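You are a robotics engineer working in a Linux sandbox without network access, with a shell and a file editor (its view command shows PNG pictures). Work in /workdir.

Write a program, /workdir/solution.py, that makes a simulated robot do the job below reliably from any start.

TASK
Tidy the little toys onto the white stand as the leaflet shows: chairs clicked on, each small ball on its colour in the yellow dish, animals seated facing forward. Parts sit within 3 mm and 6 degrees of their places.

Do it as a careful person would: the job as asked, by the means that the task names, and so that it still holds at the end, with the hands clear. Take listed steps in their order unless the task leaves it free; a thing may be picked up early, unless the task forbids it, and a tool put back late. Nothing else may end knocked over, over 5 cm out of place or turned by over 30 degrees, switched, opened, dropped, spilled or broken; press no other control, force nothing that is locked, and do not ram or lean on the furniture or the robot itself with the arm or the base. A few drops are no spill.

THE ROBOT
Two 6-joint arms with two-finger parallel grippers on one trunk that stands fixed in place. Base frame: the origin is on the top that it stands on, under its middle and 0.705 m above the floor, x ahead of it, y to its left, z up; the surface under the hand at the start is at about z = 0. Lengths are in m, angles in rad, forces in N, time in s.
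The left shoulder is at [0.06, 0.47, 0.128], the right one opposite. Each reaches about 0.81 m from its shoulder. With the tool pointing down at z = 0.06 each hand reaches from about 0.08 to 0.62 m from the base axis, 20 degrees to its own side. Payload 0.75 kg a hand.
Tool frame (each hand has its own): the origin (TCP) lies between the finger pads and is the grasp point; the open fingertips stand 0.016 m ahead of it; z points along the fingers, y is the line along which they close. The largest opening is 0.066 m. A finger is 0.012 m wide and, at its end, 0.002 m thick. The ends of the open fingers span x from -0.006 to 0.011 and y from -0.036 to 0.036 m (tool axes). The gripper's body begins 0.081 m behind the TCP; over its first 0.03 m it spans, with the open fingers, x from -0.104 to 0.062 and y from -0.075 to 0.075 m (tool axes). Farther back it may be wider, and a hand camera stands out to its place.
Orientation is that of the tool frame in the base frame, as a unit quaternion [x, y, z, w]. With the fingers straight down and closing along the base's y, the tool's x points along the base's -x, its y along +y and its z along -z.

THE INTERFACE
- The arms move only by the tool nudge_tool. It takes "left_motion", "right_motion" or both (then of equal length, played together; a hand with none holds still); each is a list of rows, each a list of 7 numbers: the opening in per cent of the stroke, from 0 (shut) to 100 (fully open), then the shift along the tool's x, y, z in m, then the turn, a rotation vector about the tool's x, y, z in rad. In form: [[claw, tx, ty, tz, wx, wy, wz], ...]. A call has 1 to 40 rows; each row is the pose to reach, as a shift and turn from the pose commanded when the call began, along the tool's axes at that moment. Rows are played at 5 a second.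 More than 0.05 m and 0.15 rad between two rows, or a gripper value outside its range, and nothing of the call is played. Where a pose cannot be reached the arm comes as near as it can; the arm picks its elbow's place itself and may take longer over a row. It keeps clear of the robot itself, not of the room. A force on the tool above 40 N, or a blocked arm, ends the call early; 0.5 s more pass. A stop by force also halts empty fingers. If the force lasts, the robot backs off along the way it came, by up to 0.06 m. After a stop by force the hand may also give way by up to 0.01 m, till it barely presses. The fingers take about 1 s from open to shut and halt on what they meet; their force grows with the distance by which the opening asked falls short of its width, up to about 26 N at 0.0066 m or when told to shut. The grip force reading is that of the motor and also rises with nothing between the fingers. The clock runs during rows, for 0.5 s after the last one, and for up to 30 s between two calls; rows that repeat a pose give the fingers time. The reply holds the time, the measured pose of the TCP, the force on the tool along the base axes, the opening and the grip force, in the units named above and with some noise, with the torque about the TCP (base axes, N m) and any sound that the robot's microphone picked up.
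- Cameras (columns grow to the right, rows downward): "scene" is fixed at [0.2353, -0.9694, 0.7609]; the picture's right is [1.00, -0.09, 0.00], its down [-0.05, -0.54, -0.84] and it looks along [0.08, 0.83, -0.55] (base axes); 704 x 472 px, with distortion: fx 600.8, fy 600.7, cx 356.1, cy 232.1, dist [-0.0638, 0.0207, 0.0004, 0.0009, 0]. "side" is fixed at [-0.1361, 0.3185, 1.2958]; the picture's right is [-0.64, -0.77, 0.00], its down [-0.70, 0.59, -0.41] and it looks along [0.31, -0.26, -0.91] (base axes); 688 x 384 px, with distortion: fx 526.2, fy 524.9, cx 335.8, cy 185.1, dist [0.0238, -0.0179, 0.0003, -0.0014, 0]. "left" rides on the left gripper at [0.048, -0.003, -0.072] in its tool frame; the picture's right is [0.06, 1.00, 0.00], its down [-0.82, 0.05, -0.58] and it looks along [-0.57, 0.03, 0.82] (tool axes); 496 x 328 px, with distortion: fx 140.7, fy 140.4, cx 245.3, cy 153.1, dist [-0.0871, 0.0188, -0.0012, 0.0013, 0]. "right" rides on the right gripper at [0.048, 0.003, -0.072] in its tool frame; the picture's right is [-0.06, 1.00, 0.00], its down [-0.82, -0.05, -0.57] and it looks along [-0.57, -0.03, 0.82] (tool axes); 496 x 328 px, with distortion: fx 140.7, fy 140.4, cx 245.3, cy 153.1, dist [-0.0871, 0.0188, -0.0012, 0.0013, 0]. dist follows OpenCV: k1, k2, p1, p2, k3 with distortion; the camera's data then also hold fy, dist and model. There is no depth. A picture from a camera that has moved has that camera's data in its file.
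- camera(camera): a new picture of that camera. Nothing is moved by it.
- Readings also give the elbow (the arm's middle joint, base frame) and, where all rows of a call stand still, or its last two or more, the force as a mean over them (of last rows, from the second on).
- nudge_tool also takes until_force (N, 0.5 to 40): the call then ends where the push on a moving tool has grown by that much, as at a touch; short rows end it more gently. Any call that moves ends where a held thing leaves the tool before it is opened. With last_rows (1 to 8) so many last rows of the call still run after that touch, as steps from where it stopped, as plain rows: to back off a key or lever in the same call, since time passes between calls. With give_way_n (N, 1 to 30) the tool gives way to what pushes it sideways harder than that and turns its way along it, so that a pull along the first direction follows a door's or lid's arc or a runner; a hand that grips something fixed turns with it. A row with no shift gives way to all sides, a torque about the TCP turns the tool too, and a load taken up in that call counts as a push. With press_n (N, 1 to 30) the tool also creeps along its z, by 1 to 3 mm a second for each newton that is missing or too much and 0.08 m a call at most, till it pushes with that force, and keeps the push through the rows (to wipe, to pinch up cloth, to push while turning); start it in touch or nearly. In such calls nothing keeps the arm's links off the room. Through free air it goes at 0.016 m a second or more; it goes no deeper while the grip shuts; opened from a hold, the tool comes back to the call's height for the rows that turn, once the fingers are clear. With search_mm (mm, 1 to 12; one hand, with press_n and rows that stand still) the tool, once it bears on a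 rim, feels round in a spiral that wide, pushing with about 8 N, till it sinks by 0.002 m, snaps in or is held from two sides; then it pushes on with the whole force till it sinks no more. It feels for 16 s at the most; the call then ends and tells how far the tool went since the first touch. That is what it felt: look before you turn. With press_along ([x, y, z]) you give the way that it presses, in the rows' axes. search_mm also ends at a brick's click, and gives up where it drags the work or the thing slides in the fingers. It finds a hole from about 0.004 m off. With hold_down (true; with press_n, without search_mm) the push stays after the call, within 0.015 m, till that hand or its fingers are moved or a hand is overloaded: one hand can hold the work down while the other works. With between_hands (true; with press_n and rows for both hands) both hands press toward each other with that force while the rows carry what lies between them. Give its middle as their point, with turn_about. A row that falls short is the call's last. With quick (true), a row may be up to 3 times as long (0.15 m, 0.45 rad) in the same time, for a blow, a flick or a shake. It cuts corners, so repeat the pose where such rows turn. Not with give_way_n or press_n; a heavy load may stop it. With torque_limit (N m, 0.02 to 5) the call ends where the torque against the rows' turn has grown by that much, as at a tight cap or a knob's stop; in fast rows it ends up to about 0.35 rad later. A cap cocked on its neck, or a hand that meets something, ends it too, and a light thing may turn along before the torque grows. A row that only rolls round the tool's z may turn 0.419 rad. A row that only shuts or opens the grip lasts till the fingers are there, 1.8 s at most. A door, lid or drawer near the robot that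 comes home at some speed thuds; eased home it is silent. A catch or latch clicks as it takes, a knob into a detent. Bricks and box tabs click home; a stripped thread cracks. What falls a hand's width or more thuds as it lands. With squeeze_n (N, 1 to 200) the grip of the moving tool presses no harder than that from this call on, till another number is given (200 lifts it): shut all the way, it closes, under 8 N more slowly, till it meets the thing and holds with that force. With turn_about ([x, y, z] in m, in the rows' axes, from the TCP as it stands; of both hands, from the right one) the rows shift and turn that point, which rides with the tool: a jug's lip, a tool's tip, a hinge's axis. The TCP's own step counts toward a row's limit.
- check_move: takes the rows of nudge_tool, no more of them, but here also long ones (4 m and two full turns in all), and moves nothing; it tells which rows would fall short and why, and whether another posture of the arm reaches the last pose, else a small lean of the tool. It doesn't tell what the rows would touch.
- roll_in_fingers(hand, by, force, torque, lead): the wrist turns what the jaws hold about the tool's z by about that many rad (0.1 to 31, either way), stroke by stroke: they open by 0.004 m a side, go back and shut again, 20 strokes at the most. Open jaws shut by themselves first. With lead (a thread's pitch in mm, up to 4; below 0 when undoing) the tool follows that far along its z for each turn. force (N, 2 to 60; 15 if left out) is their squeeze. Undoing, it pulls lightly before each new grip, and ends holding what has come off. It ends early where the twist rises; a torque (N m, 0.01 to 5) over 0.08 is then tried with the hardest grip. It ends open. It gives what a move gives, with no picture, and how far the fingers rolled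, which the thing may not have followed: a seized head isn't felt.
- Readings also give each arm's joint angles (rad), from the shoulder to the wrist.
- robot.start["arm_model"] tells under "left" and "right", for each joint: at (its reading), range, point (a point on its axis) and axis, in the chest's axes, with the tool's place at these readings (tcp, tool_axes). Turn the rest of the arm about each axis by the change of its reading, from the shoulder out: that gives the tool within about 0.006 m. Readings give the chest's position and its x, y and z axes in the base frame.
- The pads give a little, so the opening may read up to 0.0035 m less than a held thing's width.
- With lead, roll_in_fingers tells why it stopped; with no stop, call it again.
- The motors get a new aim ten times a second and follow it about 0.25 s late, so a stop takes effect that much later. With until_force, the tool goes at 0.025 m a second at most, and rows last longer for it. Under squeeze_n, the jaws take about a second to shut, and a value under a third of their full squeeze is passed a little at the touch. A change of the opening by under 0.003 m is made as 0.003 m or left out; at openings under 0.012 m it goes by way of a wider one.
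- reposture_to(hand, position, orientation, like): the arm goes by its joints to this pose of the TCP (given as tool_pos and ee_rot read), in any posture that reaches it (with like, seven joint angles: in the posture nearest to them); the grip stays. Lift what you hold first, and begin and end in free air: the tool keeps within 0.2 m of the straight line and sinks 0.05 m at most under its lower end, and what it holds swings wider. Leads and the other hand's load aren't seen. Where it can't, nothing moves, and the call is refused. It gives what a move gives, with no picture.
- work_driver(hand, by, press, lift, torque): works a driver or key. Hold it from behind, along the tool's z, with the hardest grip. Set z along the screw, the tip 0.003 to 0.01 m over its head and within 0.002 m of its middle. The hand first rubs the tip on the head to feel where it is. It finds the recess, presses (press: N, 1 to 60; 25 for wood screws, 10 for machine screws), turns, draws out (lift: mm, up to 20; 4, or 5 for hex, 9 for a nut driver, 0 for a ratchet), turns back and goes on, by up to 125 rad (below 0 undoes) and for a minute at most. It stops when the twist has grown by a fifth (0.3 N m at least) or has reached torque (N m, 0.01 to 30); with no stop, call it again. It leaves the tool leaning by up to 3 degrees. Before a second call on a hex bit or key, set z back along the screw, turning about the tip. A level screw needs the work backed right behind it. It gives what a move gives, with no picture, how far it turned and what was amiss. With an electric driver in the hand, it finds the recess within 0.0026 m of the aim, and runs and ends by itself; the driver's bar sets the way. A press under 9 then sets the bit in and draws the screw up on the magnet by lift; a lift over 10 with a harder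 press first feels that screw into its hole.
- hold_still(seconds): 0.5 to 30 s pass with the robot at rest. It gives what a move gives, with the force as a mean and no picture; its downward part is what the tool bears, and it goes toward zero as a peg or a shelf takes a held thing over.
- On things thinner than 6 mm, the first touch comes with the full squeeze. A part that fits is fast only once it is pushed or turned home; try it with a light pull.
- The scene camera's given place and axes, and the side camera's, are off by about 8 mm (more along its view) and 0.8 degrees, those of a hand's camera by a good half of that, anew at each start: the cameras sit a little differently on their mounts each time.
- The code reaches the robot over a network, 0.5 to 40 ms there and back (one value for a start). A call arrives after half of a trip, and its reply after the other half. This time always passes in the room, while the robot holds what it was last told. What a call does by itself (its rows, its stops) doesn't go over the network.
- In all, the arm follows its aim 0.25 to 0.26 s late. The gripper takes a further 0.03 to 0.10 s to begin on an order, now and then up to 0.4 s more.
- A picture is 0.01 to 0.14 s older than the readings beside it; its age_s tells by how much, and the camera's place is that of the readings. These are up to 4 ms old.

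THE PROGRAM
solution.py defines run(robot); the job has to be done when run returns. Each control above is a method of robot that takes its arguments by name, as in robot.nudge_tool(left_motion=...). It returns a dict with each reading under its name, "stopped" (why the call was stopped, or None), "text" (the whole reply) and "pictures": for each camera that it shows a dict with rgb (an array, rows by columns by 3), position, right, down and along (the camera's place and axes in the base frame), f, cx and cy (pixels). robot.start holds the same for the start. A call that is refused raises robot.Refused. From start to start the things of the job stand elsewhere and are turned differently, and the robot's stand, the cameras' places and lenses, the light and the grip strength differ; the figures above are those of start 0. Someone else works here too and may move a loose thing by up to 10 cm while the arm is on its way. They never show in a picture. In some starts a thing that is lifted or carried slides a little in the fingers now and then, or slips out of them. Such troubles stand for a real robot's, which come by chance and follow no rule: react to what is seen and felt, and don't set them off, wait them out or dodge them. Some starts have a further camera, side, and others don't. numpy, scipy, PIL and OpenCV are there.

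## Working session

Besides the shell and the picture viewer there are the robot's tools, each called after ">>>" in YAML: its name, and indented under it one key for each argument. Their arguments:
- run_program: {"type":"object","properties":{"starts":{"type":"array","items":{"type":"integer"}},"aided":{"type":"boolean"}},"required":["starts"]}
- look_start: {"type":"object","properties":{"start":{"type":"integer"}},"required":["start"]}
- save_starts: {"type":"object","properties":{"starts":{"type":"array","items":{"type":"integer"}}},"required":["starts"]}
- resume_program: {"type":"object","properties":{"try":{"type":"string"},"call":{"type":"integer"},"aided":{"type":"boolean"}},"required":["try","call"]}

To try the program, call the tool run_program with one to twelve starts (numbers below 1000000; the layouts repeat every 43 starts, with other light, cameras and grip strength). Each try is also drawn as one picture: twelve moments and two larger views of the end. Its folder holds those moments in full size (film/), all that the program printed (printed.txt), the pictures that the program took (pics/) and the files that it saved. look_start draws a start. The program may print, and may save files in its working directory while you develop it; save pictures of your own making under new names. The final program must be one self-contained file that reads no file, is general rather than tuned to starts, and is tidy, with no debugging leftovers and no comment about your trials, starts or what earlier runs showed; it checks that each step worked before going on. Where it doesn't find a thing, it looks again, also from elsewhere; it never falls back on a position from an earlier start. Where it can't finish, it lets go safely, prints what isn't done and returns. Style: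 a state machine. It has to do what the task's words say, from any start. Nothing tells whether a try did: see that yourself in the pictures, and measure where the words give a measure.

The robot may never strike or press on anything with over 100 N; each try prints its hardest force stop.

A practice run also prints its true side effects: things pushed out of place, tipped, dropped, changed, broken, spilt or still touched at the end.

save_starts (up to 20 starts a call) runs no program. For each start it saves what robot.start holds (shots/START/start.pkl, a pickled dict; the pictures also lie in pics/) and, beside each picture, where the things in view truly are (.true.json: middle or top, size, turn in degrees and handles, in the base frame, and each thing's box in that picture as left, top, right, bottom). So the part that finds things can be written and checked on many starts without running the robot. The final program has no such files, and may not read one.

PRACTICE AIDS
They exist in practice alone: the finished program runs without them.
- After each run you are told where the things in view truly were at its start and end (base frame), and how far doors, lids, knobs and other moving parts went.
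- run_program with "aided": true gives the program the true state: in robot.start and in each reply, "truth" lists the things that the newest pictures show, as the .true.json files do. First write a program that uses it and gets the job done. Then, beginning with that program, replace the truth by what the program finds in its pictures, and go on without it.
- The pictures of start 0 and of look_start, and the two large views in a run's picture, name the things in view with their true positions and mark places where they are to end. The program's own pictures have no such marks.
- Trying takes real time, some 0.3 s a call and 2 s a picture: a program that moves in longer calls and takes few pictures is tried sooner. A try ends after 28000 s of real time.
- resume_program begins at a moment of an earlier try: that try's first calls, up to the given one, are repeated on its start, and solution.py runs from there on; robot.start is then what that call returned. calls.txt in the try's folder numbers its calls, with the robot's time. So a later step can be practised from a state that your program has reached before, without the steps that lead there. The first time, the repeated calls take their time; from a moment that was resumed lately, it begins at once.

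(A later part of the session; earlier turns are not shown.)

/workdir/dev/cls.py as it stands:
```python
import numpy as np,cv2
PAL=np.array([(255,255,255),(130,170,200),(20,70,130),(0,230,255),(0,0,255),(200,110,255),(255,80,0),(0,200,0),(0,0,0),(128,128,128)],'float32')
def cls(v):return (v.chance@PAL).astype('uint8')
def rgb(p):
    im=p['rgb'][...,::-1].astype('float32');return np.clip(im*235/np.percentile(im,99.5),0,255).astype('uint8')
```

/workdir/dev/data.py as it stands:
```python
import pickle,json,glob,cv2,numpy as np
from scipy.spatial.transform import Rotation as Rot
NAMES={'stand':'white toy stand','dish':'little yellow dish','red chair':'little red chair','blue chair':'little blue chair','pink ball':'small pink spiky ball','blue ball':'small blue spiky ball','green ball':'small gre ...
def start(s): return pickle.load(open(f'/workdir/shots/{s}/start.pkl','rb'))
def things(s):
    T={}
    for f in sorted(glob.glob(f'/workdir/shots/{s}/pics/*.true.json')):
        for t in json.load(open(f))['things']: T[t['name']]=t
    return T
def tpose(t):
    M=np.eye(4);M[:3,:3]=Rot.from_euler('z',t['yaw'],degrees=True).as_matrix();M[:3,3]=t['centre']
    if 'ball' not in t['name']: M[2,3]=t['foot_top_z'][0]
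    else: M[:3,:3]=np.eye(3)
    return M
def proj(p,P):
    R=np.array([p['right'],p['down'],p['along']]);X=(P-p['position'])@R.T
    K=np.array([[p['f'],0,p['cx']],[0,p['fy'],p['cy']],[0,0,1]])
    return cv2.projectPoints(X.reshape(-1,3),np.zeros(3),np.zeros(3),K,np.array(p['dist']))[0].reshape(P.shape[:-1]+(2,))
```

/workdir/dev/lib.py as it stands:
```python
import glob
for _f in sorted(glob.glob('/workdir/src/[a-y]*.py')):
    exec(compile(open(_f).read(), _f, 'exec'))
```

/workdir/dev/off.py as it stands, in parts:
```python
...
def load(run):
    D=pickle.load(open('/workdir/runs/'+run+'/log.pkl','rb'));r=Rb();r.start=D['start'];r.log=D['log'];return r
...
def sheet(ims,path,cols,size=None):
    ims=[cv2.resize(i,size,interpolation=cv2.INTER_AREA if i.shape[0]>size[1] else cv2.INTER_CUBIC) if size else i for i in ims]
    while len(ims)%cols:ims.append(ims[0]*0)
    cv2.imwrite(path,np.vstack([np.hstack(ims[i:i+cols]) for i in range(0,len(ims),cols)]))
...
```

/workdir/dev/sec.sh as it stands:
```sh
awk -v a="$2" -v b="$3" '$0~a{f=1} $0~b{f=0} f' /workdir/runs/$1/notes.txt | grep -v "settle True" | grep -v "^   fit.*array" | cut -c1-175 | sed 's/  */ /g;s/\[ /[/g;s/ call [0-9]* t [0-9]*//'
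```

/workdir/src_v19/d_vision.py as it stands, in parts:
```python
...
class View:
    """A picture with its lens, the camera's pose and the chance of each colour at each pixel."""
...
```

```bash
cd /workdir && for s in 6 14 9; do echo == $s; bash dev/sec.sh 020_start$s "^PLAN red" "^PLAN dish" | grep -v "^CARRY\|^PRESS\|^LOWER\|^GRASP\|^APPROACH" | sed 's/fit red chair//' | head -42; done
```

```text
== 6
PLAN red chair left
 grip lean 12 head 110 stopover None
  sc 0.63 sup 0.91 n 114 [0.3 0.1 0.9 0.4 -0.3 -0.6] 
  sc 0.58 sup 0.88 n 118 [0.1 -0.2 -0.1 0.2 -0.1 -0.1] 
  sc 0.59 sup 0.87 n 142 [0. 0.2 0.4 0.2 -0.1 -0.1] 
 gap 54.9
  sc 0.56 sup 0.87 n 166 [-0.3 -0.5 -0.1 -0.5 0.1 -0.3] 
  sc 0.84 sup 0.92 n 152 [-0.2 0.1 -0.1 0.1 -0.3 0.7] EST [0.1 -1.3 46.5 -0.6 -0.2 0.9] TRUE [0.7 -0.6 45.6] yaw 1 tilt 1
  sc 0.82 sup 0.90 n 145 [-0.1 0.1 0.2 0.2 0.5 -0.3] EST [-0.2 -0.1 16.2 -0.1 -0.3 -0.4] TRUE [-1.1 0.7 14.6] yaw 0 tilt 1
 push from [-0.1 0.3 16.8 -0. 0.7 0.1] to [2.1 -4.4 13.9 -1.3 -0.9 -0.2] f [8.2 -13.5 8.3]
RETRY red chair left
  sc 0.76 sup 0.81 n 130 [-2. 4.3 1. 14.9 7.1 -0.3] 
  sc 0.79 sup 0.86 n 143 [-0.5 0.4 0.4 0.8 1.2 -0.7] EST [1.1 -0.6 50.9 -0.9 -0.9 -0.7] TRUE [1. 1.4 49.6] yaw -1 tilt 1
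  sc 0.77 sup 0.84 n 132 [0.4 -0.4 -0.3 -1.3 -0.8 -0.3] EST [-0.1 1. 16.3 1.7 0.4 -0.1] TRUE [-0. 1.5 14.6] yaw 0 tilt 1
 push from [-0.1 0.3 18. -0.1 -0.3 0. ] to [1.3 -2.5 13.8 -1.2 -0.8 -0. ] f [-0.6 1.2 8.4]
RETRY red chair left
  sc 0.80 sup 0.85 n 149 [-1.7 2.6 1. 7.9 5.3 -0.8] 
  sc 0.79 sup 0.88 n 158 [-0. 0.2 -0. 0.5 -0.4 0.5] EST [0.9 0.4 50.8 -0.3 0.3 0.4] TRUE [-0. 1.5 49.6] yaw 1 tilt 0
  sc 0.83 sup 0.91 n 145 [0.3 -0.6 -0.3 -0.7 -0.3 -0. ] EST [-0.3 0.4 16.4 0.7 0.3 -0.2] TRUE [-0.2 0.5 15.6] yaw 0 tilt 1
 push from [0.4 -0.4 17.8 -0.8 -0.3 0.1] to [0.9 -2.2 10.8 -1. -0.7 -0.1] f [0.3 -2. 1.4]
RETRY red chair left
  sc 0.84 sup 0.90 n 149 [-1.3 2.4 0.8 8.4 4.6 0.6] 
 to stopover [95. 0. 0.]
  sc 0.69 sup 0.85 n 123 [0.1 -0.3 0.2 -0.1 0.9 1. ] EST [292. -65.2 18.2 -0.6 0.5 -126.3] TRUE [291.2 -67.7 20.6] yaw -127 tilt 1
 push from [0.8 0.3 12.8 0.3 0.1 -0. ] to [0.5 -0.3 3.2 -0.1 0.1 -0. ] f [-0.8 2.9 -0.3]
RELEASE red chair left
  sc 0.82 sup 0.92 n 169 EST [292.3 -66.7 -30.5 -0.1 -0.4 -128.5] TRUE [292. -68.8 -27.4] yaw -129 tilt 0
PLAN red chair left
 grip lean 6 head -30 stopover None
  sc 0.73 sup 0.85 n 97 [-0.1 0.1 -0.7 -0.1 -0.1 -0.8] 
  sc 0.82 sup 0.93 n 124 [0.1 0.1 -0. -0.1 -0.2 -0.8] 
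  sc 0.80 sup 0.94 n 145 [0.1 0.1 0.2 -0.2 -0. -0. ] 
 gap 54.6
  sc 0.77 sup 0.87 n 142 [0. -0.2 -0.3 -0.9 0.1 -0.4] 
  sc 0.79 sup 0.93 n 163 [0. -0.3 0.3 -0.8 0.2 1.3] EST [1.3 -0.4 46.3 0.6 -1. 1.4] TRUE [-0.4 -1.5 44.6] yaw 1 tilt 2
 settle False 4 [-0.1 0.3 2.8 -0. 0.1 -0.2]
  sc 0.79 sup 0.94 n 169 [0.1 -0.1 0.1 -0.2 -0. -0.4] EST [0.2 -0.1 19.1 0.2 -0.1 -0.6] TRUE [-0.3 -0.5 16.6] yaw -1 tilt 1
 call 158 HEARD snap STOPPED None
 push from [-0.1 0.5 16.9 0.2 0. 0.2] to [-0.6 -0.2 4.8 0.2 -0.3 -0. ] f [2. 5.9 5.8]
RELEASE red chair right
  sc 0.83 sup 0.96 n 123 EST [0.2 0. 0.1 0.5 0.5 -0.1] TRUE [-0.3 -0.5 -0.4] yaw 0 tilt 0
== 14
PLAN red chair left
 grip lean 0 head 130 stopover None
  sc 0.86 sup 0.95 n 121 [0.2 -0.2 -1.2 0.1 -0.2 0.4] 
  sc 0.87 sup 0.95 n 145 [0.1 0.1 0. -0.2 -0.3 0.5] 
  sc 0.86 sup 0.94 n 173 [-0.1 0.1 0.2 0.3 0.3 -0. ] 
 gap 54.5
  sc 0.86 sup 0.94 n 176 [-0.2 -0. -0.2 -0.1 0.6 0.2] 
  sc 0.86 sup 0.95 n 165 [-0.1 -0.1 0.2 -0.1 -0.1 0.3] EST [-1.4 -0.3 46.4 0. 0.9 0.4] TRUE [-1.4 -0.6 44.6] yaw 0 tilt 1
  sc 0.83 sup 0.93 n 173 [-0. 0.1 -0.1 0.1 0.2 0.2] EST [0.6 0.1 16.4 -0.4 -0.2 0.2] TRUE [-0.2 0.2 15.6] yaw 0 tilt 1
 push from [0.1 -0.2 18.1 0.1 0.5 0.1] to [0.3 -0.2 15.3 -0.8 -0.4 0.2] f [-5.4 5.8 17.9]
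RETRY red chair left
  sc 0.85 sup 0.94 n 174 [0.2 0.1 0.3 0.3 -0.6 -0.3] 
  sc 0.85 sup 0.94 n 161 [-0.1 -0.1 0. -0.1 0.2 0.1] EST [-0.9 -0.4 48.5 -0.4 0.2 0.2] TRUE [-1.4 -0.6 47.6] yaw 0 tilt 0
  sc 0.83 sup 0.92 n 168 [0. 0.1 -0.1 0.1 0.1 -0.3] EST [-0.1 0.5 16. -0. 0.4 -0.2] TRUE [-0.2 0.2 14.6] yaw 0 tilt 0
 push from [0.1 0.2 17.6 0.4 0.2 0.1] to [0.1 0.3 15.7 -0.7 -0.6 -0.3] f [-7.7 10.2 14.3]
RETRY red chair left
  sc 0.84 sup 0.95 n 175 [-0. -0. 0. 0.1 0.1 0.5] 
  sc 0.84 sup 0.93 n 165 [0. 0.1 0. 0.1 -0.1 0.1] EST [0.3 0.2 49.8 0.1 0.2 -0.1] TRUE [-0.2 0.2 48.6] yaw -1 tilt 1
  sc 0.84 sup 0.94 n 170 [0.2 0. 0. 0.1 -0.5 -0.3] EST [-0.1 0.3 15.6 0.6 -0. -0.2] TRUE [-0.2 0.2 14.6] yaw 0 tilt 1
 push from [0.4 -0.1 17.7 0.1 -0.6 0. ] to [0.3 0. 15.2 -0.7 -0.5 -0.4] f [-5.9 7. 14.3]
RETRY red chair left
  sc 0.84 sup 0.94 n 179 [0.1 0.1 -0. 0.4 -0.1 0.5] 
  sc 0.85 sup 0.94 n 165 [-0. 0. -0. -0.1 0.1 -0.2] EST [-0.3 -0.3 46.7 -0.2 0.2 -0.3] TRUE [-0.4 -0.8 45.6] yaw -1 tilt 0
  sc 0.84 sup 0.93 n 171 [0. -0. 0.1 0.2 -0.3 0.6] EST [0.5 -0.1 16.7 0.1 0.2 0.9] TRUE [-0.4 -0.8 15.6] yaw 0 tilt 1
 call 125 HEARD snap STOPPED None
 push from [-0.3 0.3 16.7 0.5 0. -0.1] to [-0.2 -0. 4.8 -0.2 0.1 0. ] f [2. -3.5 6.5]
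RELEASE red chair left
  sc 0.86 sup 0.95 n 115 EST [-0.1 0.2 0.1 0.4 0.1 -1.3] TRUE [-0.4 -0.8 -0.4] yaw -1 tilt 0
== 9
PLAN red chair left
 grip lean 0 head 80 stopover None
  sc 0.69 sup 0.81 n 107 [0.3 0. 0.2 0.2 -0. 0.7] 
  sc 0.70 sup 0.85 n 117 [-0.2 0.2 0.1 0.3 -0.1 0.4] 
  sc 0.65 sup 0.81 n 124 [0. -0.1 0.1 0. 0. 0. ] 
 gap 54.3
  sc 0.76 sup 0.92 n 161 [0.2 0.1 -0. -0.1 -0.4 0.3] 
  sc 0.82 sup 0.92 n 195 [-0.1 -0. 0. -0.2 -0.3 -0.2] EST [0.2 0.2 46.4 0. 0.2 -0.3] TRUE [0.8 0.4 45.6] yaw 0 tilt 0
  sc 0.82 sup 0.92 n 189 [0.1 -0.1 -0.1 -0.3 0. -0.3] EST [0.6 0.1 15.3 -0.3 -0.1 -0.2] TRUE [-0.2 0.5 13.6] yaw 0 tilt 0
 settle False 4 [0.2 -0.1 2.3 -0.4 0.1 -0.1]
  sc 0.83 sup 0.92 n 187 [-0. 0.1 0. 0.4 0. 0.4] EST [0.3 0.2 15.5 -0. 0. 0.4] TRUE [-0.2 0.5 14.6] yaw 0 tilt 0
 settle False 4 [-0.5 0.8 -0.2 0.7 0.3 0.1]
  sc 0.81 sup 0.91 n 185 [0. 0. -0.1 -0. -0. -0.1] EST [-1.2 -0.5 13. -0.2 0.7 0. ] TRUE [-1.3 -0.3 11.6] yaw 0 tilt 1
 push from [-0.2 0.5 17.5 0.5 0.2 0. ] to [0.6 -0.8 14.6 -0.7 -0.5 -0.3] f [-0.9 0.7 16.3]
RETRY red chair left
  sc 0.85 sup 0.95 n 197 [-0.6 0.3 0.7 1. 1.4 -0.1] 
  sc 0.83 sup 0.94 n 186 [-0.1 0. 0. -0. 0. -0.2] EST [2.4 0.9 47.7 0.2 -0. 0. ] TRUE [2. 1.2 46.6] yaw 0 tilt 0
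  sc 0.82 sup 0.94 n 194 [0. -0. -0. 0.2 0. 0.5] EST [0.7 0. 15.3 -0.2 -0.3 0.6] TRUE [-0.2 0.5 13.6] yaw 0 tilt 0
 push from [0.3 0.1 16.6 0.1 0.3 0.1] to [0.2 0. 14.3 -0.5 -0.5 0.1] f [-1.4 1.3 14.8]
RETRY red chair left
  sc 0.85 sup 0.96 n 204 [-0.2 0. 0.1 0. 0.7 -0.3] 
  sc 0.82 sup 0.93 n 186 [-0.1 -0. 0.1 -0.4 -0.1 -0.4] EST [-0.5 0.7 49.7 -0. -0.5 -0.2] TRUE [-1.1 0.7 49.6] yaw 0 tilt 0
  sc 0.81 sup 0.92 n 189 [0.1 -0.1 -0.1 -0.1 0.1 0.1] EST [0.4 0.4 16.5 0.2 0.1 -0.1] TRUE [-0.2 0.5 15.6] yaw 0 tilt 0
 call 127 HEARD snap STOPPED None
 push from [0.2 0.3 16.9 0.7 -0.1 -0.2] to [-0.4 0.2 4. -0. -0. -0.1] f [1.5 -4.6 7. ]
RELEASE red chair left
  sc 0.77 sup 0.87 n 127 EST [0.1 0. 0.2 0.3 -0.1 -0.9] TRUE [-0.3 -0.5 -0.4] yaw 0 tilt 0
```

```bash
cd /workdir && grep -n "^PRESS red\|^RETRY red" runs/020_start{6,14,9,5,12}/notes.txt; grep -n "^PRESS blue c\|^RETRY blue c" runs/020_start{10,16}/notes.txt; sed -n 88,96p runs/020_start14/calls.txt | cut -c1-200; cp solution.py dev/sol020.py; cat > solution.py <<'E'
import numpy as np
from scipy.spatial.transform import Rotation
def show(r):
    print(r['text'][:900] if 0 else '\n'.join(l for l in r['text'].split('\n') if not l.startswith(('right','chest','left_joint','left_elbow'))))
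    print([(t['name'],t['centre'],t['yaw'],t['tilt']) for t in r.get('truth',[]) if 'little red' in t['name'] or 'stand' in t['name']])
def run(robot):
    r=robot.start
    R=Rotation.from_quat(r['left_ee_rot']).as_matrix()
    print(r['clock'],r['left_tool_pos']);show(robot.camera(camera='left'))
    r=robot.nudge_tool(left_motion=[[0,0,0,0,0,0,0]]*2,press_n=10,search_mm=3,press_along=list(map(float,-R[2])))
    show(r);show(robot.camera(camera='left'))
E
```

```text
runs/020_start6/notes.txt:52:PRESS red chair left call 97 t 296
runs/020_start6/notes.txt:54:RETRY red chair left call 98 t 299
runs/020_start6/notes.txt:62:PRESS red chair left call 111 t 316
runs/020_start6/notes.txt:64:RETRY red chair left call 112 t 319
runs/020_start6/notes.txt:72:PRESS red chair left call 122 t 332
runs/020_start6/notes.txt:74:RETRY red chair left call 123 t 335
runs/020_start6/notes.txt:99:PRESS red chair right call 157 t 413
runs/020_start14/notes.txt:52:PRESS red chair left call 93 t 246
runs/020_start14/notes.txt:54:RETRY red chair left call 94 t 248
runs/020_start14/notes.txt:62:PRESS red chair left call 104 t 262
runs/020_start14/notes.txt:64:RETRY red chair left call 105 t 264
runs/020_start14/notes.txt:72:PRESS red chair left call 112 t 274
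runs/020_start14/notes.txt:74:RETRY red chair left call 113 t 276
runs/020_start14/notes.txt:82:PRESS red chair left call 124 t 291
runs/020_start9/notes.txt:54:PRESS red chair left call 101 t 269
runs/020_start9/notes.txt:56:RETRY red chair left call 102 t 272
runs/020_start9/notes.txt:64:PRESS red chair left call 114 t 288
runs/020_start9/notes.txt:66:RETRY red chair left call 115 t 291
runs/020_start9/notes.txt:74:PRESS red chair left call 126 t 306
runs/020_start5/notes.txt:48:PRESS red chair left call 90 t 254
runs/020_start5/notes.txt:50:RETRY red chair left call 91 t 256
runs/020_start5/notes.txt:60:PRESS red chair left call 104 t 272
runs/020_start12/notes.txt:49:PRESS red chair left call 92 t 254
runs/020_start12/notes.txt:51:RETRY red chair left call 93 t 256
runs/020_start12/notes.txt:61:PRESS red chair left call 105 t 272
runs/020_start10/notes.txt:28:PRESS blue chair left call 66 t 205
runs/020_start10/notes.txt:30:RETRY blue chair left call 67 t 208
runs/020_start10/notes.txt:38:PRESS blue chair left call 81 t 226
runs/020_start16/notes.txt:29:PRESS blue chair left call 66 t 204
runs/020_start16/notes.txt:31:RETRY blue chair left call 67 t 207
runs/020_start16/notes.txt:39:PRESS blue chair left call 78 t 221
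88 239.5 s nudge_tool
89 240.9 s nudge_tool
90 241.0 s camera
91 242.9 s nudge_tool
92 244.2 s nudge_tool
93 245.6 s nudge_tool
94 248.3 s nudge_tool
95 250.3 s nudge_tool
96 250.4 s camera
```

>>> resume_program:
  try: "020_start14"
  call: 93
  aided: true

```text
start 14: the program ran to its end; ended at 254 s after 3 calls; force stops 0; side effects: corner chair red is still touched; picture: runs/021_start14/film.png
truly, at the start (base frame, m): white toy stand middle [0.284, 0.062, 0.022], turned -77.0 degrees; little yellow dish middle [0.28, 0.375, 0.017], turned -65.0 degrees; small pink spiky ball middle [0.259, -0.124, 0.029], turned 28.0 degrees; small blue spiky ball middle [0.444, -0.202, 0.029], turned 138.0 degrees; small green spiky ball middle [0.396, -0.126, 0.029], turned 77.0 degrees; little brown bear middle [0.361, -0.222, 0.042], turned 113.0 degrees; little white rabbit middle [0.454, -0.033, 0.047], turned -174.0 degrees; little red chair middle [0.324, 0.245, 0.028], turned -78.0 degrees; little blue chair middle [0.236, 0.245, 0.028], turned -110.0 degrees; tray of little toys middle [0.35, -0.172, 0.007], turned -90.0 degrees; green stacking ring middle [0.365, -0.315, 0.009], turned -90.0 degrees; yellow stacking ring middle [0.5, -0.325, 0.061], turned -90.0 degrees; tray of little chairs middle [0.28, 0.325, 0.007], turned -90.0 degrees; orange stacking ring middle [0.5, -0.325, 0.043], turned -90.0 degrees; red stacking ring middle [0.5, -0.325, 0.025], turned -90.0 degrees; blue stacking ring middle [0.285, -0.37, 0.009], turned -90.0 degrees
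truly, at the end (base frame, m): white toy stand middle [0.283, 0.063, 0.022], turned -76.0 degrees; little yellow dish middle [0.28, 0.375, 0.017], turned -65.0 degrees; small pink spiky ball middle [0.259, -0.124, 0.029], turned 28.0 degrees; small blue spiky ball middle [0.444, -0.202, 0.029], turned 138.0 degrees; small green spiky ball middle [0.396, -0.126, 0.029], turned 77.0 degrees; little brown bear middle [0.361, -0.222, 0.042], turned 113.0 degrees; little white rabbit middle [0.454, -0.033, 0.047], turned -174.0 degrees; little red chair middle [0.336, 0.12, 0.051], turned -77.0 degrees; little blue chair middle [0.357, 0.038, 0.05], turned -76.0 degrees; tray of little chairs middle [0.28, 0.325, 0.007], turned -90.0 degrees; blue stacking ring middle [0.285, -0.37, 0.009], turned -90.0 degrees; red cube block middle [0.33, -0.44, 0.016], turned -90.0 degrees; blue cylinder block middle [0.308, -0.493, 0.019], turned -73.0 degrees; yellow triangle block middle [0.335, -0.543, 0.019], turned -56.0 degrees; green stacking ring middle [0.365, -0.315, 0.009], turned -90.0 degrees; shape sorter lid middle [0.463, -0.515, 0.089], turned to -0.0 degrees (shut 0.0, open 115.0)
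truly, parts that move: shape sorter lid turns from 0 (shut) to 115 (open) degrees: -0 at the start, -0 to -0 on the way, -0 at the end; left birch drawer slides from 0 (shut) to 304 (open) mm: 0 at the start, 0 to 0 on the way, 0 at the end; top grey drawer slides from 0 (shut) to 296 (open) mm: 0 at the start, 0 to 0 on the way, 0 at the end
245.6 [0.3453, 0.1227, 0.0683]
taken
[('white toy stand', [0.284, 0.062, 0.022], -77.0, 0), ('little red chair', [0.339, 0.118, 0.064], -77.0, 0)]
clock: 253.9
left_tool_pos: [0.3424, 0.1248, 0.0552]
left_ee_rot: [-0.407, 0.913, -0.003, 0.041]
left_ft_force: [-0.4, 1.4, 0.7]
left_mean force: [0.34, 0.51, 9.51]
left_moment: [-0.09, 0.01, -0.03]
left_finger_gap: 0.0545
left_grip_force: 24.8
left joints allow a turn about the tool's z of: [4.712, -1.222]
the left tool went since the first touch: [-0.004, 0.0037, -0.0116]
stopped in row 2 (left hand): it sank and bears again, or is held from two sides; the commanded pose is now the measured one
[('white toy stand', [0.283, 0.063, 0.022], -76.0, 0), ('little red chair', [0.336, 0.12, 0.051], -77.0, 2)]
taken
[('white toy stand', [0.283, 0.063, 0.022], -76.0, 0), ('little red chair', [0.336, 0.12, 0.051], -77.0, 2)]
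```

>>> resume_program:
  try: "020_start6"
  call: 97
  aided: true

```text
start 6: the program ran to its end; ended at 302 s after 3 calls; force stops 0; side effects: corner chair red is still touched; picture: runs/022_start6/film.png
truly, at the start (base frame, m): white toy stand middle [0.343, 0.033, 0.022], turned -172.0 degrees; little yellow dish middle [0.28, 0.375, 0.017], turned -65.0 degrees; small pink spiky ball middle [0.434, -0.135, 0.029], turned -92.0 degrees; small blue spiky ball middle [0.29, -0.202, 0.03], turned -90.0 degrees; small green spiky ball middle [0.35, -0.142, 0.03], turned -90.0 degrees; little brown bear middle [0.405, -0.203, 0.042], turned -75.0 degrees; little white rabbit middle [0.483, 0.074, 0.047], turned -89.0 degrees; little red chair middle [0.19, 0.138, 0.023], turned 90.0 degrees; little blue chair middle [0.236, 0.245, 0.028], turned -110.0 degrees; tray of little toys middle [0.35, -0.172, 0.007], turned -90.0 degrees; green stacking ring middle [0.365, -0.315, 0.009], turned -90.0 degrees; yellow stacking ring middle [0.5, -0.325, 0.061], turned -90.0 degrees; orange stacking ring middle [0.5, -0.325, 0.043], turned -90.0 degrees; tray of little chairs middle [0.28, 0.325, 0.007], turned -90.0 degrees; blue stacking ring middle [0.285, -0.37, 0.009], turned -90.0 degrees; red stacking ring middle [0.5, -0.325, 0.025], turned -90.0 degrees
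truly, at the end (base frame, m): white toy stand middle [0.343, 0.032, 0.022], turned -172.0 degrees; little yellow dish middle [0.28, 0.375, 0.017], turned -65.0 degrees; small pink spiky ball middle [0.434, -0.135, 0.029], turned -92.0 degrees; small blue spiky ball middle [0.29, -0.202, 0.03], turned -90.0 degrees; small green spiky ball middle [0.35, -0.142, 0.03], turned -90.0 degrees; little brown bear middle [0.405, -0.203, 0.042], turned -75.0 degrees; little white rabbit middle [0.483, 0.074, 0.047], turned -89.0 degrees; little red chair middle [0.394, -0.027, 0.05], turned -172.0 degrees; little blue chair middle [0.311, -0.039, 0.05], turned -172.0 degrees; tray of little toys middle [0.35, -0.172, 0.007], turned -90.0 degrees; toy corner leaflet middle [0.63, -0.025, 0.133], turned -89.0 degrees; blue stacking ring middle [0.285, -0.37, 0.009], turned -90.0 degrees; blue cylinder block middle [0.308, -0.493, 0.019], turned -73.0 degrees; red cube block middle [0.33, -0.44, 0.016], turned -90.0 degrees; yellow triangle block middle [0.335, -0.543, 0.019], turned -56.0 degrees; green stacking ring middle [0.365, -0.315, 0.009], turned -90.0 degrees
truly, parts that move: shape sorter lid turns from 0 (shut) to 115 (open) degrees: -0 at the start, -0 to -0 on the way, -0 at the end
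296.0 [0.3936, -0.0295, 0.0688]
taken
[('white toy stand', [0.343, 0.033, 0.022], -172.0, 0), ('little red chair', [0.394, -0.028, 0.062], -172.0, 1)]
clock: 302.2
left_tool_pos: [0.3939, -0.0283, 0.0561]
left_ee_rot: [0.495, 0.86, -0.07, 0.102]
left_ft_force: [-2.8, 4.7, -3.7]
left_mean force: [3.36, -5.56, 7.9]
left_moment: [-0.2, -0.38, 0.03]
left_finger_gap: 0.0549
left_grip_force: 27.2
left joints allow a turn about the tool's z of: [2.967, -3.142]
the left tool went since the first touch: [-0.0001, 0.002, -0.0127]
heard: snap
stopped in row 2 (left hand): it sank and bears again, or is held from two sides; the commanded pose is now the measured one
[('white toy stand', [0.343, 0.032, 0.022], -172.0, 0), ('little red chair', [0.394, -0.027, 0.05], -172.0, 0)]
taken
[('white toy stand', [0.343, 0.032, 0.022], -172.0, 0), ('little red chair', [0.394, -0.027, 0.05], -172.0, 0)]
```

```bash
cd /workdir && f(){ bash dev/sec.sh $1 "$2" "$3" | grep -v "^CARRY\|^PRESS\|^LOWER\|^GRASP\|^APPROACH\|ball" | sed 's/fit red chair//' | tail -n ${4:-12}; }; echo 10; f 020_start10 "^PLAN rabbit" "^FINAL" 34; grep FINAL runs/020_start10/notes.txt; for s in 12 37; do echo == $s; f 020_start$s "^PLAN rabbit" "^PLAN bear" 9;  f 020_start$s "^REVIEW" "^FINAL"; grep "FINAL.*\(chair\|rabbit\)" runs/020_start$s/notes.txt; done; echo == 14; f 020_start14 "^PLAN dish" "^PLAN blue b" 30
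```

```text
10
PLAN rabbit right
 grip lean 24 head -120 stopover None
 fit rabbit sc 0.71 sup 0.86 n 79 [-1.4 1.5 1.3 0.2 -0.1 0.5] 
 fit rabbit sc 0.70 sup 0.85 n 84 [0.3 -0.4 0.3 0. 0.1 0.9] 
 fit rabbit sc 0.69 sup 0.83 n 98 [-0.4 0.1 -1. 0.3 0.2 -0.6] 
 gap 34.4
 fit rabbit sc 0.56 sup 0.75 n 89 [-0.5 -0.3 -0.3 0.1 0.4 -0.3] 
 fit rabbit sc 0.57 sup 0.77 n 76 [1.3 3. 0.9 2.7 -1.8 2.7] EST [-3.3 1.2 64.3 1.9 2.7 2.9] TRUE [0. -0.2 61.6] yaw 3 tilt 3
 fit rabbit sc 0.64 sup 0.82 n 82 [0.5 0.1 0.4 -0. -0.3 0.1] EST [-0. 1. 8.8 0.6 -0.5 0.2] TRUE [1. -0.2 7.6] yaw 0 tilt 1
 fit rabbit sc 0.60 sup 0.78 n 78 [0. -0.1 -0.3 -0. -0.1 -0. ] EST [0.7 0.1 4.6 0.4 -0.3 -0.1] TRUE [1. -1.2 3.6] yaw 0 tilt 0
 push from [-0.1 -0.2 2. 0.1 0. -0. ] to [0.7 -1.2 2.1 -0.4 -0.3 -0.1] f [2. -3.5 1.1]
RELEASE rabbit left
 fit rabbit sc 0.71 sup 0.86 n 54 EST [1.7 1.4 1.7 0.4 -0.4 0.5] TRUE [2. -0.2 -0.4] yaw 0 tilt 0
 fit rabbit sc 0.71 sup 0.85 n 52 EST [1.1 0.6 0.1 0.2 -0.1 -0. ] TRUE [2. -0.2 -0.4] yaw 0 tilt 0
PLAN bear left
 grip lean 30 head -80 stopover None
 fit bear sc 0.77 sup 0.89 n 68 [0.4 0.1 -1.1 -0.3 -0.2 0.6] 
 fit bear sc 0.77 sup 0.89 n 81 [0. 0. 0.7 -0. -0. 0.1] 
 fit bear sc 0.80 sup 0.92 n 99 [0.6 -0. 0.4 0.1 -0.1 0.1] 
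 gap 35.2
 fit bear sc 0.71 sup 0.81 n 81 [0.2 -0.3 0.4 -0.1 -0.1 -0. ] 
 fit bear sc 0.68 sup 0.80 n 83 [-0.7 -0.2 -0.6 -0.2 0.7 -0. ] EST [0.1 -2.4 65.6 -0.7 -0.8 0.3] TRUE [0. -1.2 64.6] yaw 0 tilt 1
 fit bear sc 0.65 sup 0.77 n 88 [0.3 0.1 0.4 0.1 -0.3 0.1] EST [-0.4 -0.3 8.9 0. 0.2 0. ] TRUE [0. -0.2 8.6] yaw -1 tilt 0
 fit bear sc 0.69 sup 0.82 n 89 [-0.1 0. -0.1 0. 0.2 0.2] EST [-1. 0.4 4. -0.1 0.6 0.5] TRUE [0. -0.2 3.6] yaw -1 tilt 0
 push from [-0.2 -0.5 2.3 0.9 0.5 -0.2] to [0.5 -0.9 1. -0.3 -0.1 0.4] f [3.5 -7.1 3.1]
RELEASE bear left
 fit bear sc 0.66 sup 0.80 n 58 EST [1.6 0.8 -0.3 0.1 -0.4 -0.1] TRUE [3. 0.8 -0.4] yaw -1 tilt 0
 fit bear sc 0.67 sup 0.80 n 60 EST [1.8 0.7 0. -0.1 -0.1 0.4] TRUE [3. 0.8 -0.4] yaw -1 tilt 0
REVIEW bear left
 fit rabbit sc 0.65 sup 0.83 n 215 EST [1.6 0. -0.4 -0.3 0.1 0.2] TRUE [2. -0.2 -0.4] yaw 0 tilt 0
 fit bear sc 0.69 sup 0.82 n 249 EST [1.9 0.4 -0.4 0. 0.1 0.2] TRUE [3. 0.8 -0.4] yaw -1 tilt 0
FINISH bear left
FINAL blue chair tries 1 True TRUE [ 1.  -1.  -0.4] yaw 0 tilt 0
FINAL red chair tries 1 True TRUE [ 1.   0.  -0.4] yaw -1 tilt 0
FINAL dish tries 1 True TRUE [ 0.   0.  -0.4] yaw 0 tilt 0
FINAL blue ball tries 1 True TRUE [-0.  -0.5  0.2]
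FINAL pink ball tries 1 True TRUE [0.  0.5 0.2]
FINAL green ball tries 1 True TRUE [0.  0.  0.2]
FINAL rabbit tries 1 True TRUE [ 2.  -0.2 -0.4] yaw 0 tilt 0
FINAL bear tries 1 True TRUE [ 3.   0.8 -0.4] yaw -1 tilt 0
== 12
 fit rabbit sc 0.49 sup 0.67 n 68 [0.4 0.5 0.3 0.3 -0.2 0.2] EST [1. -0.3 6.1 -0.2 0.2 0.1] TRUE [0.8 -0.6 5.6] yaw 0 tilt 1
 settle False 4 [0.6 1. -0.3 0.6 0.2 0.2]
 fit rabbit sc 0.52 sup 0.70 n 64 [-0.1 -0.1 -0.3 -0.1 0.1 -0.1] EST [-1.5 0.1 3.4 -0.3 0.4 0. ] TRUE [-1.3 0.2 3.6] yaw 0 tilt 1
 settle False 4 [0.1 -0.6 -0.2 -0.2 0.7 -0.2]
 fit rabbit sc 0.52 sup 0.70 n 69 [0.2 -0.1 -0.1 -0.1 -0.1 -0.1] EST [1. -0.3 1.1 -0.6 -0.4 -0.3] TRUE [0.8 -0.6 0.6] yaw 0 tilt 1
 push from [-0.1 -0.4 2.7 -0.3 0.6 -0.2] to [0.1 1.2 1.3 0.3 -0.1 -0.1] f [1.7 3.9 0.4]
RELEASE rabbit right
 fit rabbit sc 0.71 sup 0.87 n 46 EST [-2.2 0.7 0.7 0.2 0.4 -0.1] TRUE [-1.2 -0.8 -0.4] yaw -1 tilt 0
 fit rabbit sc 0.73 sup 0.86 n 45 EST [-1.8 0.5 0. 0.2 0. -0.5] TRUE [-1.2 -0.8 -0.4] yaw -1 tilt 0
REVIEW bear right
 fit rabbit sc 0.51 sup 0.74 n 196 EST [-1.4 -0. -0.2 -0.3 -0.4 0.3] TRUE [-2.2 -0.9 -0.4] yaw 1 tilt 0
 fit bear sc 0.60 sup 0.77 n 231 EST [0.7 0.1 -0.4 0.2 -0. 0.5] TRUE [1.2 -0.8 -0.4] yaw 1 tilt 0
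FINISH bear left
FINAL blue chair tries 1 True TRUE [-0.7 -0.5 -0.4] yaw 0 tilt 0
FINAL red chair tries 1 True TRUE [-0.4  0.3 -0.4] yaw 0 tilt 0
FINAL rabbit tries 1 True TRUE [-2.2 -0.9 -0.4] yaw 1 tilt 0
== 37
 fit rabbit sc 0.41 sup 0.66 n 163 [0.2 0.1 -0.4 -0. 0.1 -0.1] EST [0.6 0.4 3.7 0.1 -0.8 -0.3] TRUE [-1.2 -0.8 3.6] yaw 0 tilt 1
 settle False 4 [-0.2 -1. 0.4 -1.4 0.2 -0.3]
 fit rabbit sc 0.41 sup 0.66 n 166 [-0.1 0.1 0.3 0.1 -0. 0. ] EST [2.5 -0.3 2.2 -0.1 -1.2 -0.2] TRUE [0.8 -0.6 1.6] yaw 0 tilt 1
 settle False 4 [-0.4 0.2 -1.8 -0.1 0.1 0.1]
 fit rabbit sc 0.41 sup 0.65 n 154 [-0.1 -0. -0.1 -0.1 0.2 -0.1] EST [0. -0.7 -0.3 -0.4 -0.2 -0. ] TRUE [-1.2 -0.8 -0.4] yaw 1 tilt 0
 push from [-0.4 0.3 2.8 -0. 0.3 0.1] to [0.2 1.1 1.6 0.2 -0. 0.2] f [1.7 3. -0.4]
RELEASE rabbit right
 fit rabbit sc 0.69 sup 0.88 n 162 EST [-0.9 -0.1 -0.1 0.1 -0.1 -0.8] TRUE [-2.2 -0.9 -0.4] yaw 0 tilt 0
 fit rabbit sc 0.70 sup 0.88 n 160 EST [-1.2 -0.3 -0. 0.1 -0.1 -0.9] TRUE [-2.2 -0.9 -0.4] yaw 0 tilt 0
REVIEW bear right
 fit rabbit sc 0.59 sup 0.81 n 257 EST [-1.6 0.8 -0.7 -0.4 -0.2 -1.7] TRUE [-2.2 -0.9 -0.4] yaw -1 tilt 0
 fit bear sc 0.68 sup 0.84 n 324 EST [-1. 1.6 -0.4 0.1 0. -0.2] TRUE [-0.8 -1. -0.4] yaw 0 tilt 0
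FINISH bear left
FINAL blue chair tries 1 True TRUE [-0.7 -0.5 -0.4] yaw 0 tilt 0
FINAL red chair tries 1 True TRUE [-0.3 -0.7 -0.4] yaw 1 tilt 0
FINAL rabbit tries 1 True TRUE [-2.2 -0.9 -0.4] yaw -1 tilt 0
== 14
PLAN dish left
 grip lean 0 head 120 stopover None
 fit dish sc 0.80 sup 0.91 n 363 [0.3 0.5 0.5 -0.9 0.2 -0.2] 
 fit dish sc 0.82 sup 0.92 n 371 [-0.1 0.2 -0.1 -0.3 0.1 0.3] 
 fit dish sc 0.78 sup 0.86 n 299 [0.1 -0.2 -0.1 0.4 0. -0.1] 
 gap 26.2
 fit dish sc 0.77 sup 0.85 n 309 [-0.3 0. -0.1 -0.2 -0. 0. ] 
 fit dish sc 0.79 sup 0.85 n 300 [0.1 -0.1 -0.1 0.1 -0.1 -0.1] EST [-1.8 1.9 33.4 0.7 1.1 0. ] TRUE [-2.3 1.6 31.6] yaw 0 tilt 1
 stand False [0. 0. 0. 0. 0. 0.]
FIND_STAND dish left
 fit stand sc 0.10 sup 0.23 n 50 [-10.7 2.6 -2.7 0. 0. 1.1] 
 fit dish sc 0.73 sup 0.80 n 282 [0.1 0. 0.1 -0.2 -0. 0. ] 
 fit dish sc 0.78 sup 0.85 n 305 [-0. -0.1 -0.1 0.1 0.1 -0.1] EST [0.4 -6.8 30.8 0.4 1.5 -0.5] TRUE [0.1 -6.1 28.6] yaw 0 tilt 1
 fit dish sc 0.78 sup 0.85 n 304 [-0. 0. 0. 0.1 -0. 0. ] EST [-0.4 0.1 20.8 0.7 0.5 0.2] TRUE [-0.5 0.1 19.6] yaw 0 tilt 0
 push from [-0.4 -0.2 21.2 0.8 -0.1 0.2] to [-0. -0.9 4.1 -0.2 0.1 0.2] f [0.8 -4.8 4.8]
RELEASE dish left
 fit dish sc 0.81 sup 0.90 n 390 EST [1.1 -0. -0. -0.2 0. 0.2] TRUE [0.4 -0.1 -0.4] yaw 0 tilt 0
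 fit dish sc 0.82 sup 0.90 n 392 EST [0.7 -0.2 -0. -0.1 0.1 -0.1] TRUE [0.4 -0.1 -0.4] yaw 0 tilt 0
```

```bash
cd /workdir && grep -n "^REVIEW" runs/020_start6/notes.txt | head -2; c=$(grep -m1 "^REVIEW" runs/020_start6/notes.txt | sed 's/.*call \([0-9]*\).*/\1/'); cat > dev/e11.py <<'E'
import sys;sys.path.insert(0,'/workdir/dev')
from off import *
PAL=np.array([(255,255,255),(110,160,190),(30,70,130),(0,230,240),(0,0,230),(200,130,255),(255,80,0),(0,200,0),(0,0,0),(128,0,128)],float)
run=sys.argv[1];r=load(run);c=int(sys.argv[2]);ims=[];cl=[]
for k in range(int(sys.argv[3])):
    c+=1
    while r.log[c-1][0]!='camera':c+=1
    n,kw,rep=r.log[c-1];pic=rep['pictures'][kw['camera']];v=View(pic)
    ims.append(rgb(pic));cl.append((v.chance@PAL).astype(np.uint8))
sheet(ims+cl,'/workdir/v/p.png',len(ims))
E
python dev/e11.py 020_start6 $c 3
```

```text
234:REVIEW bear right call 317 t 738
263:REVIEW rabbit right call 352 t 832
```

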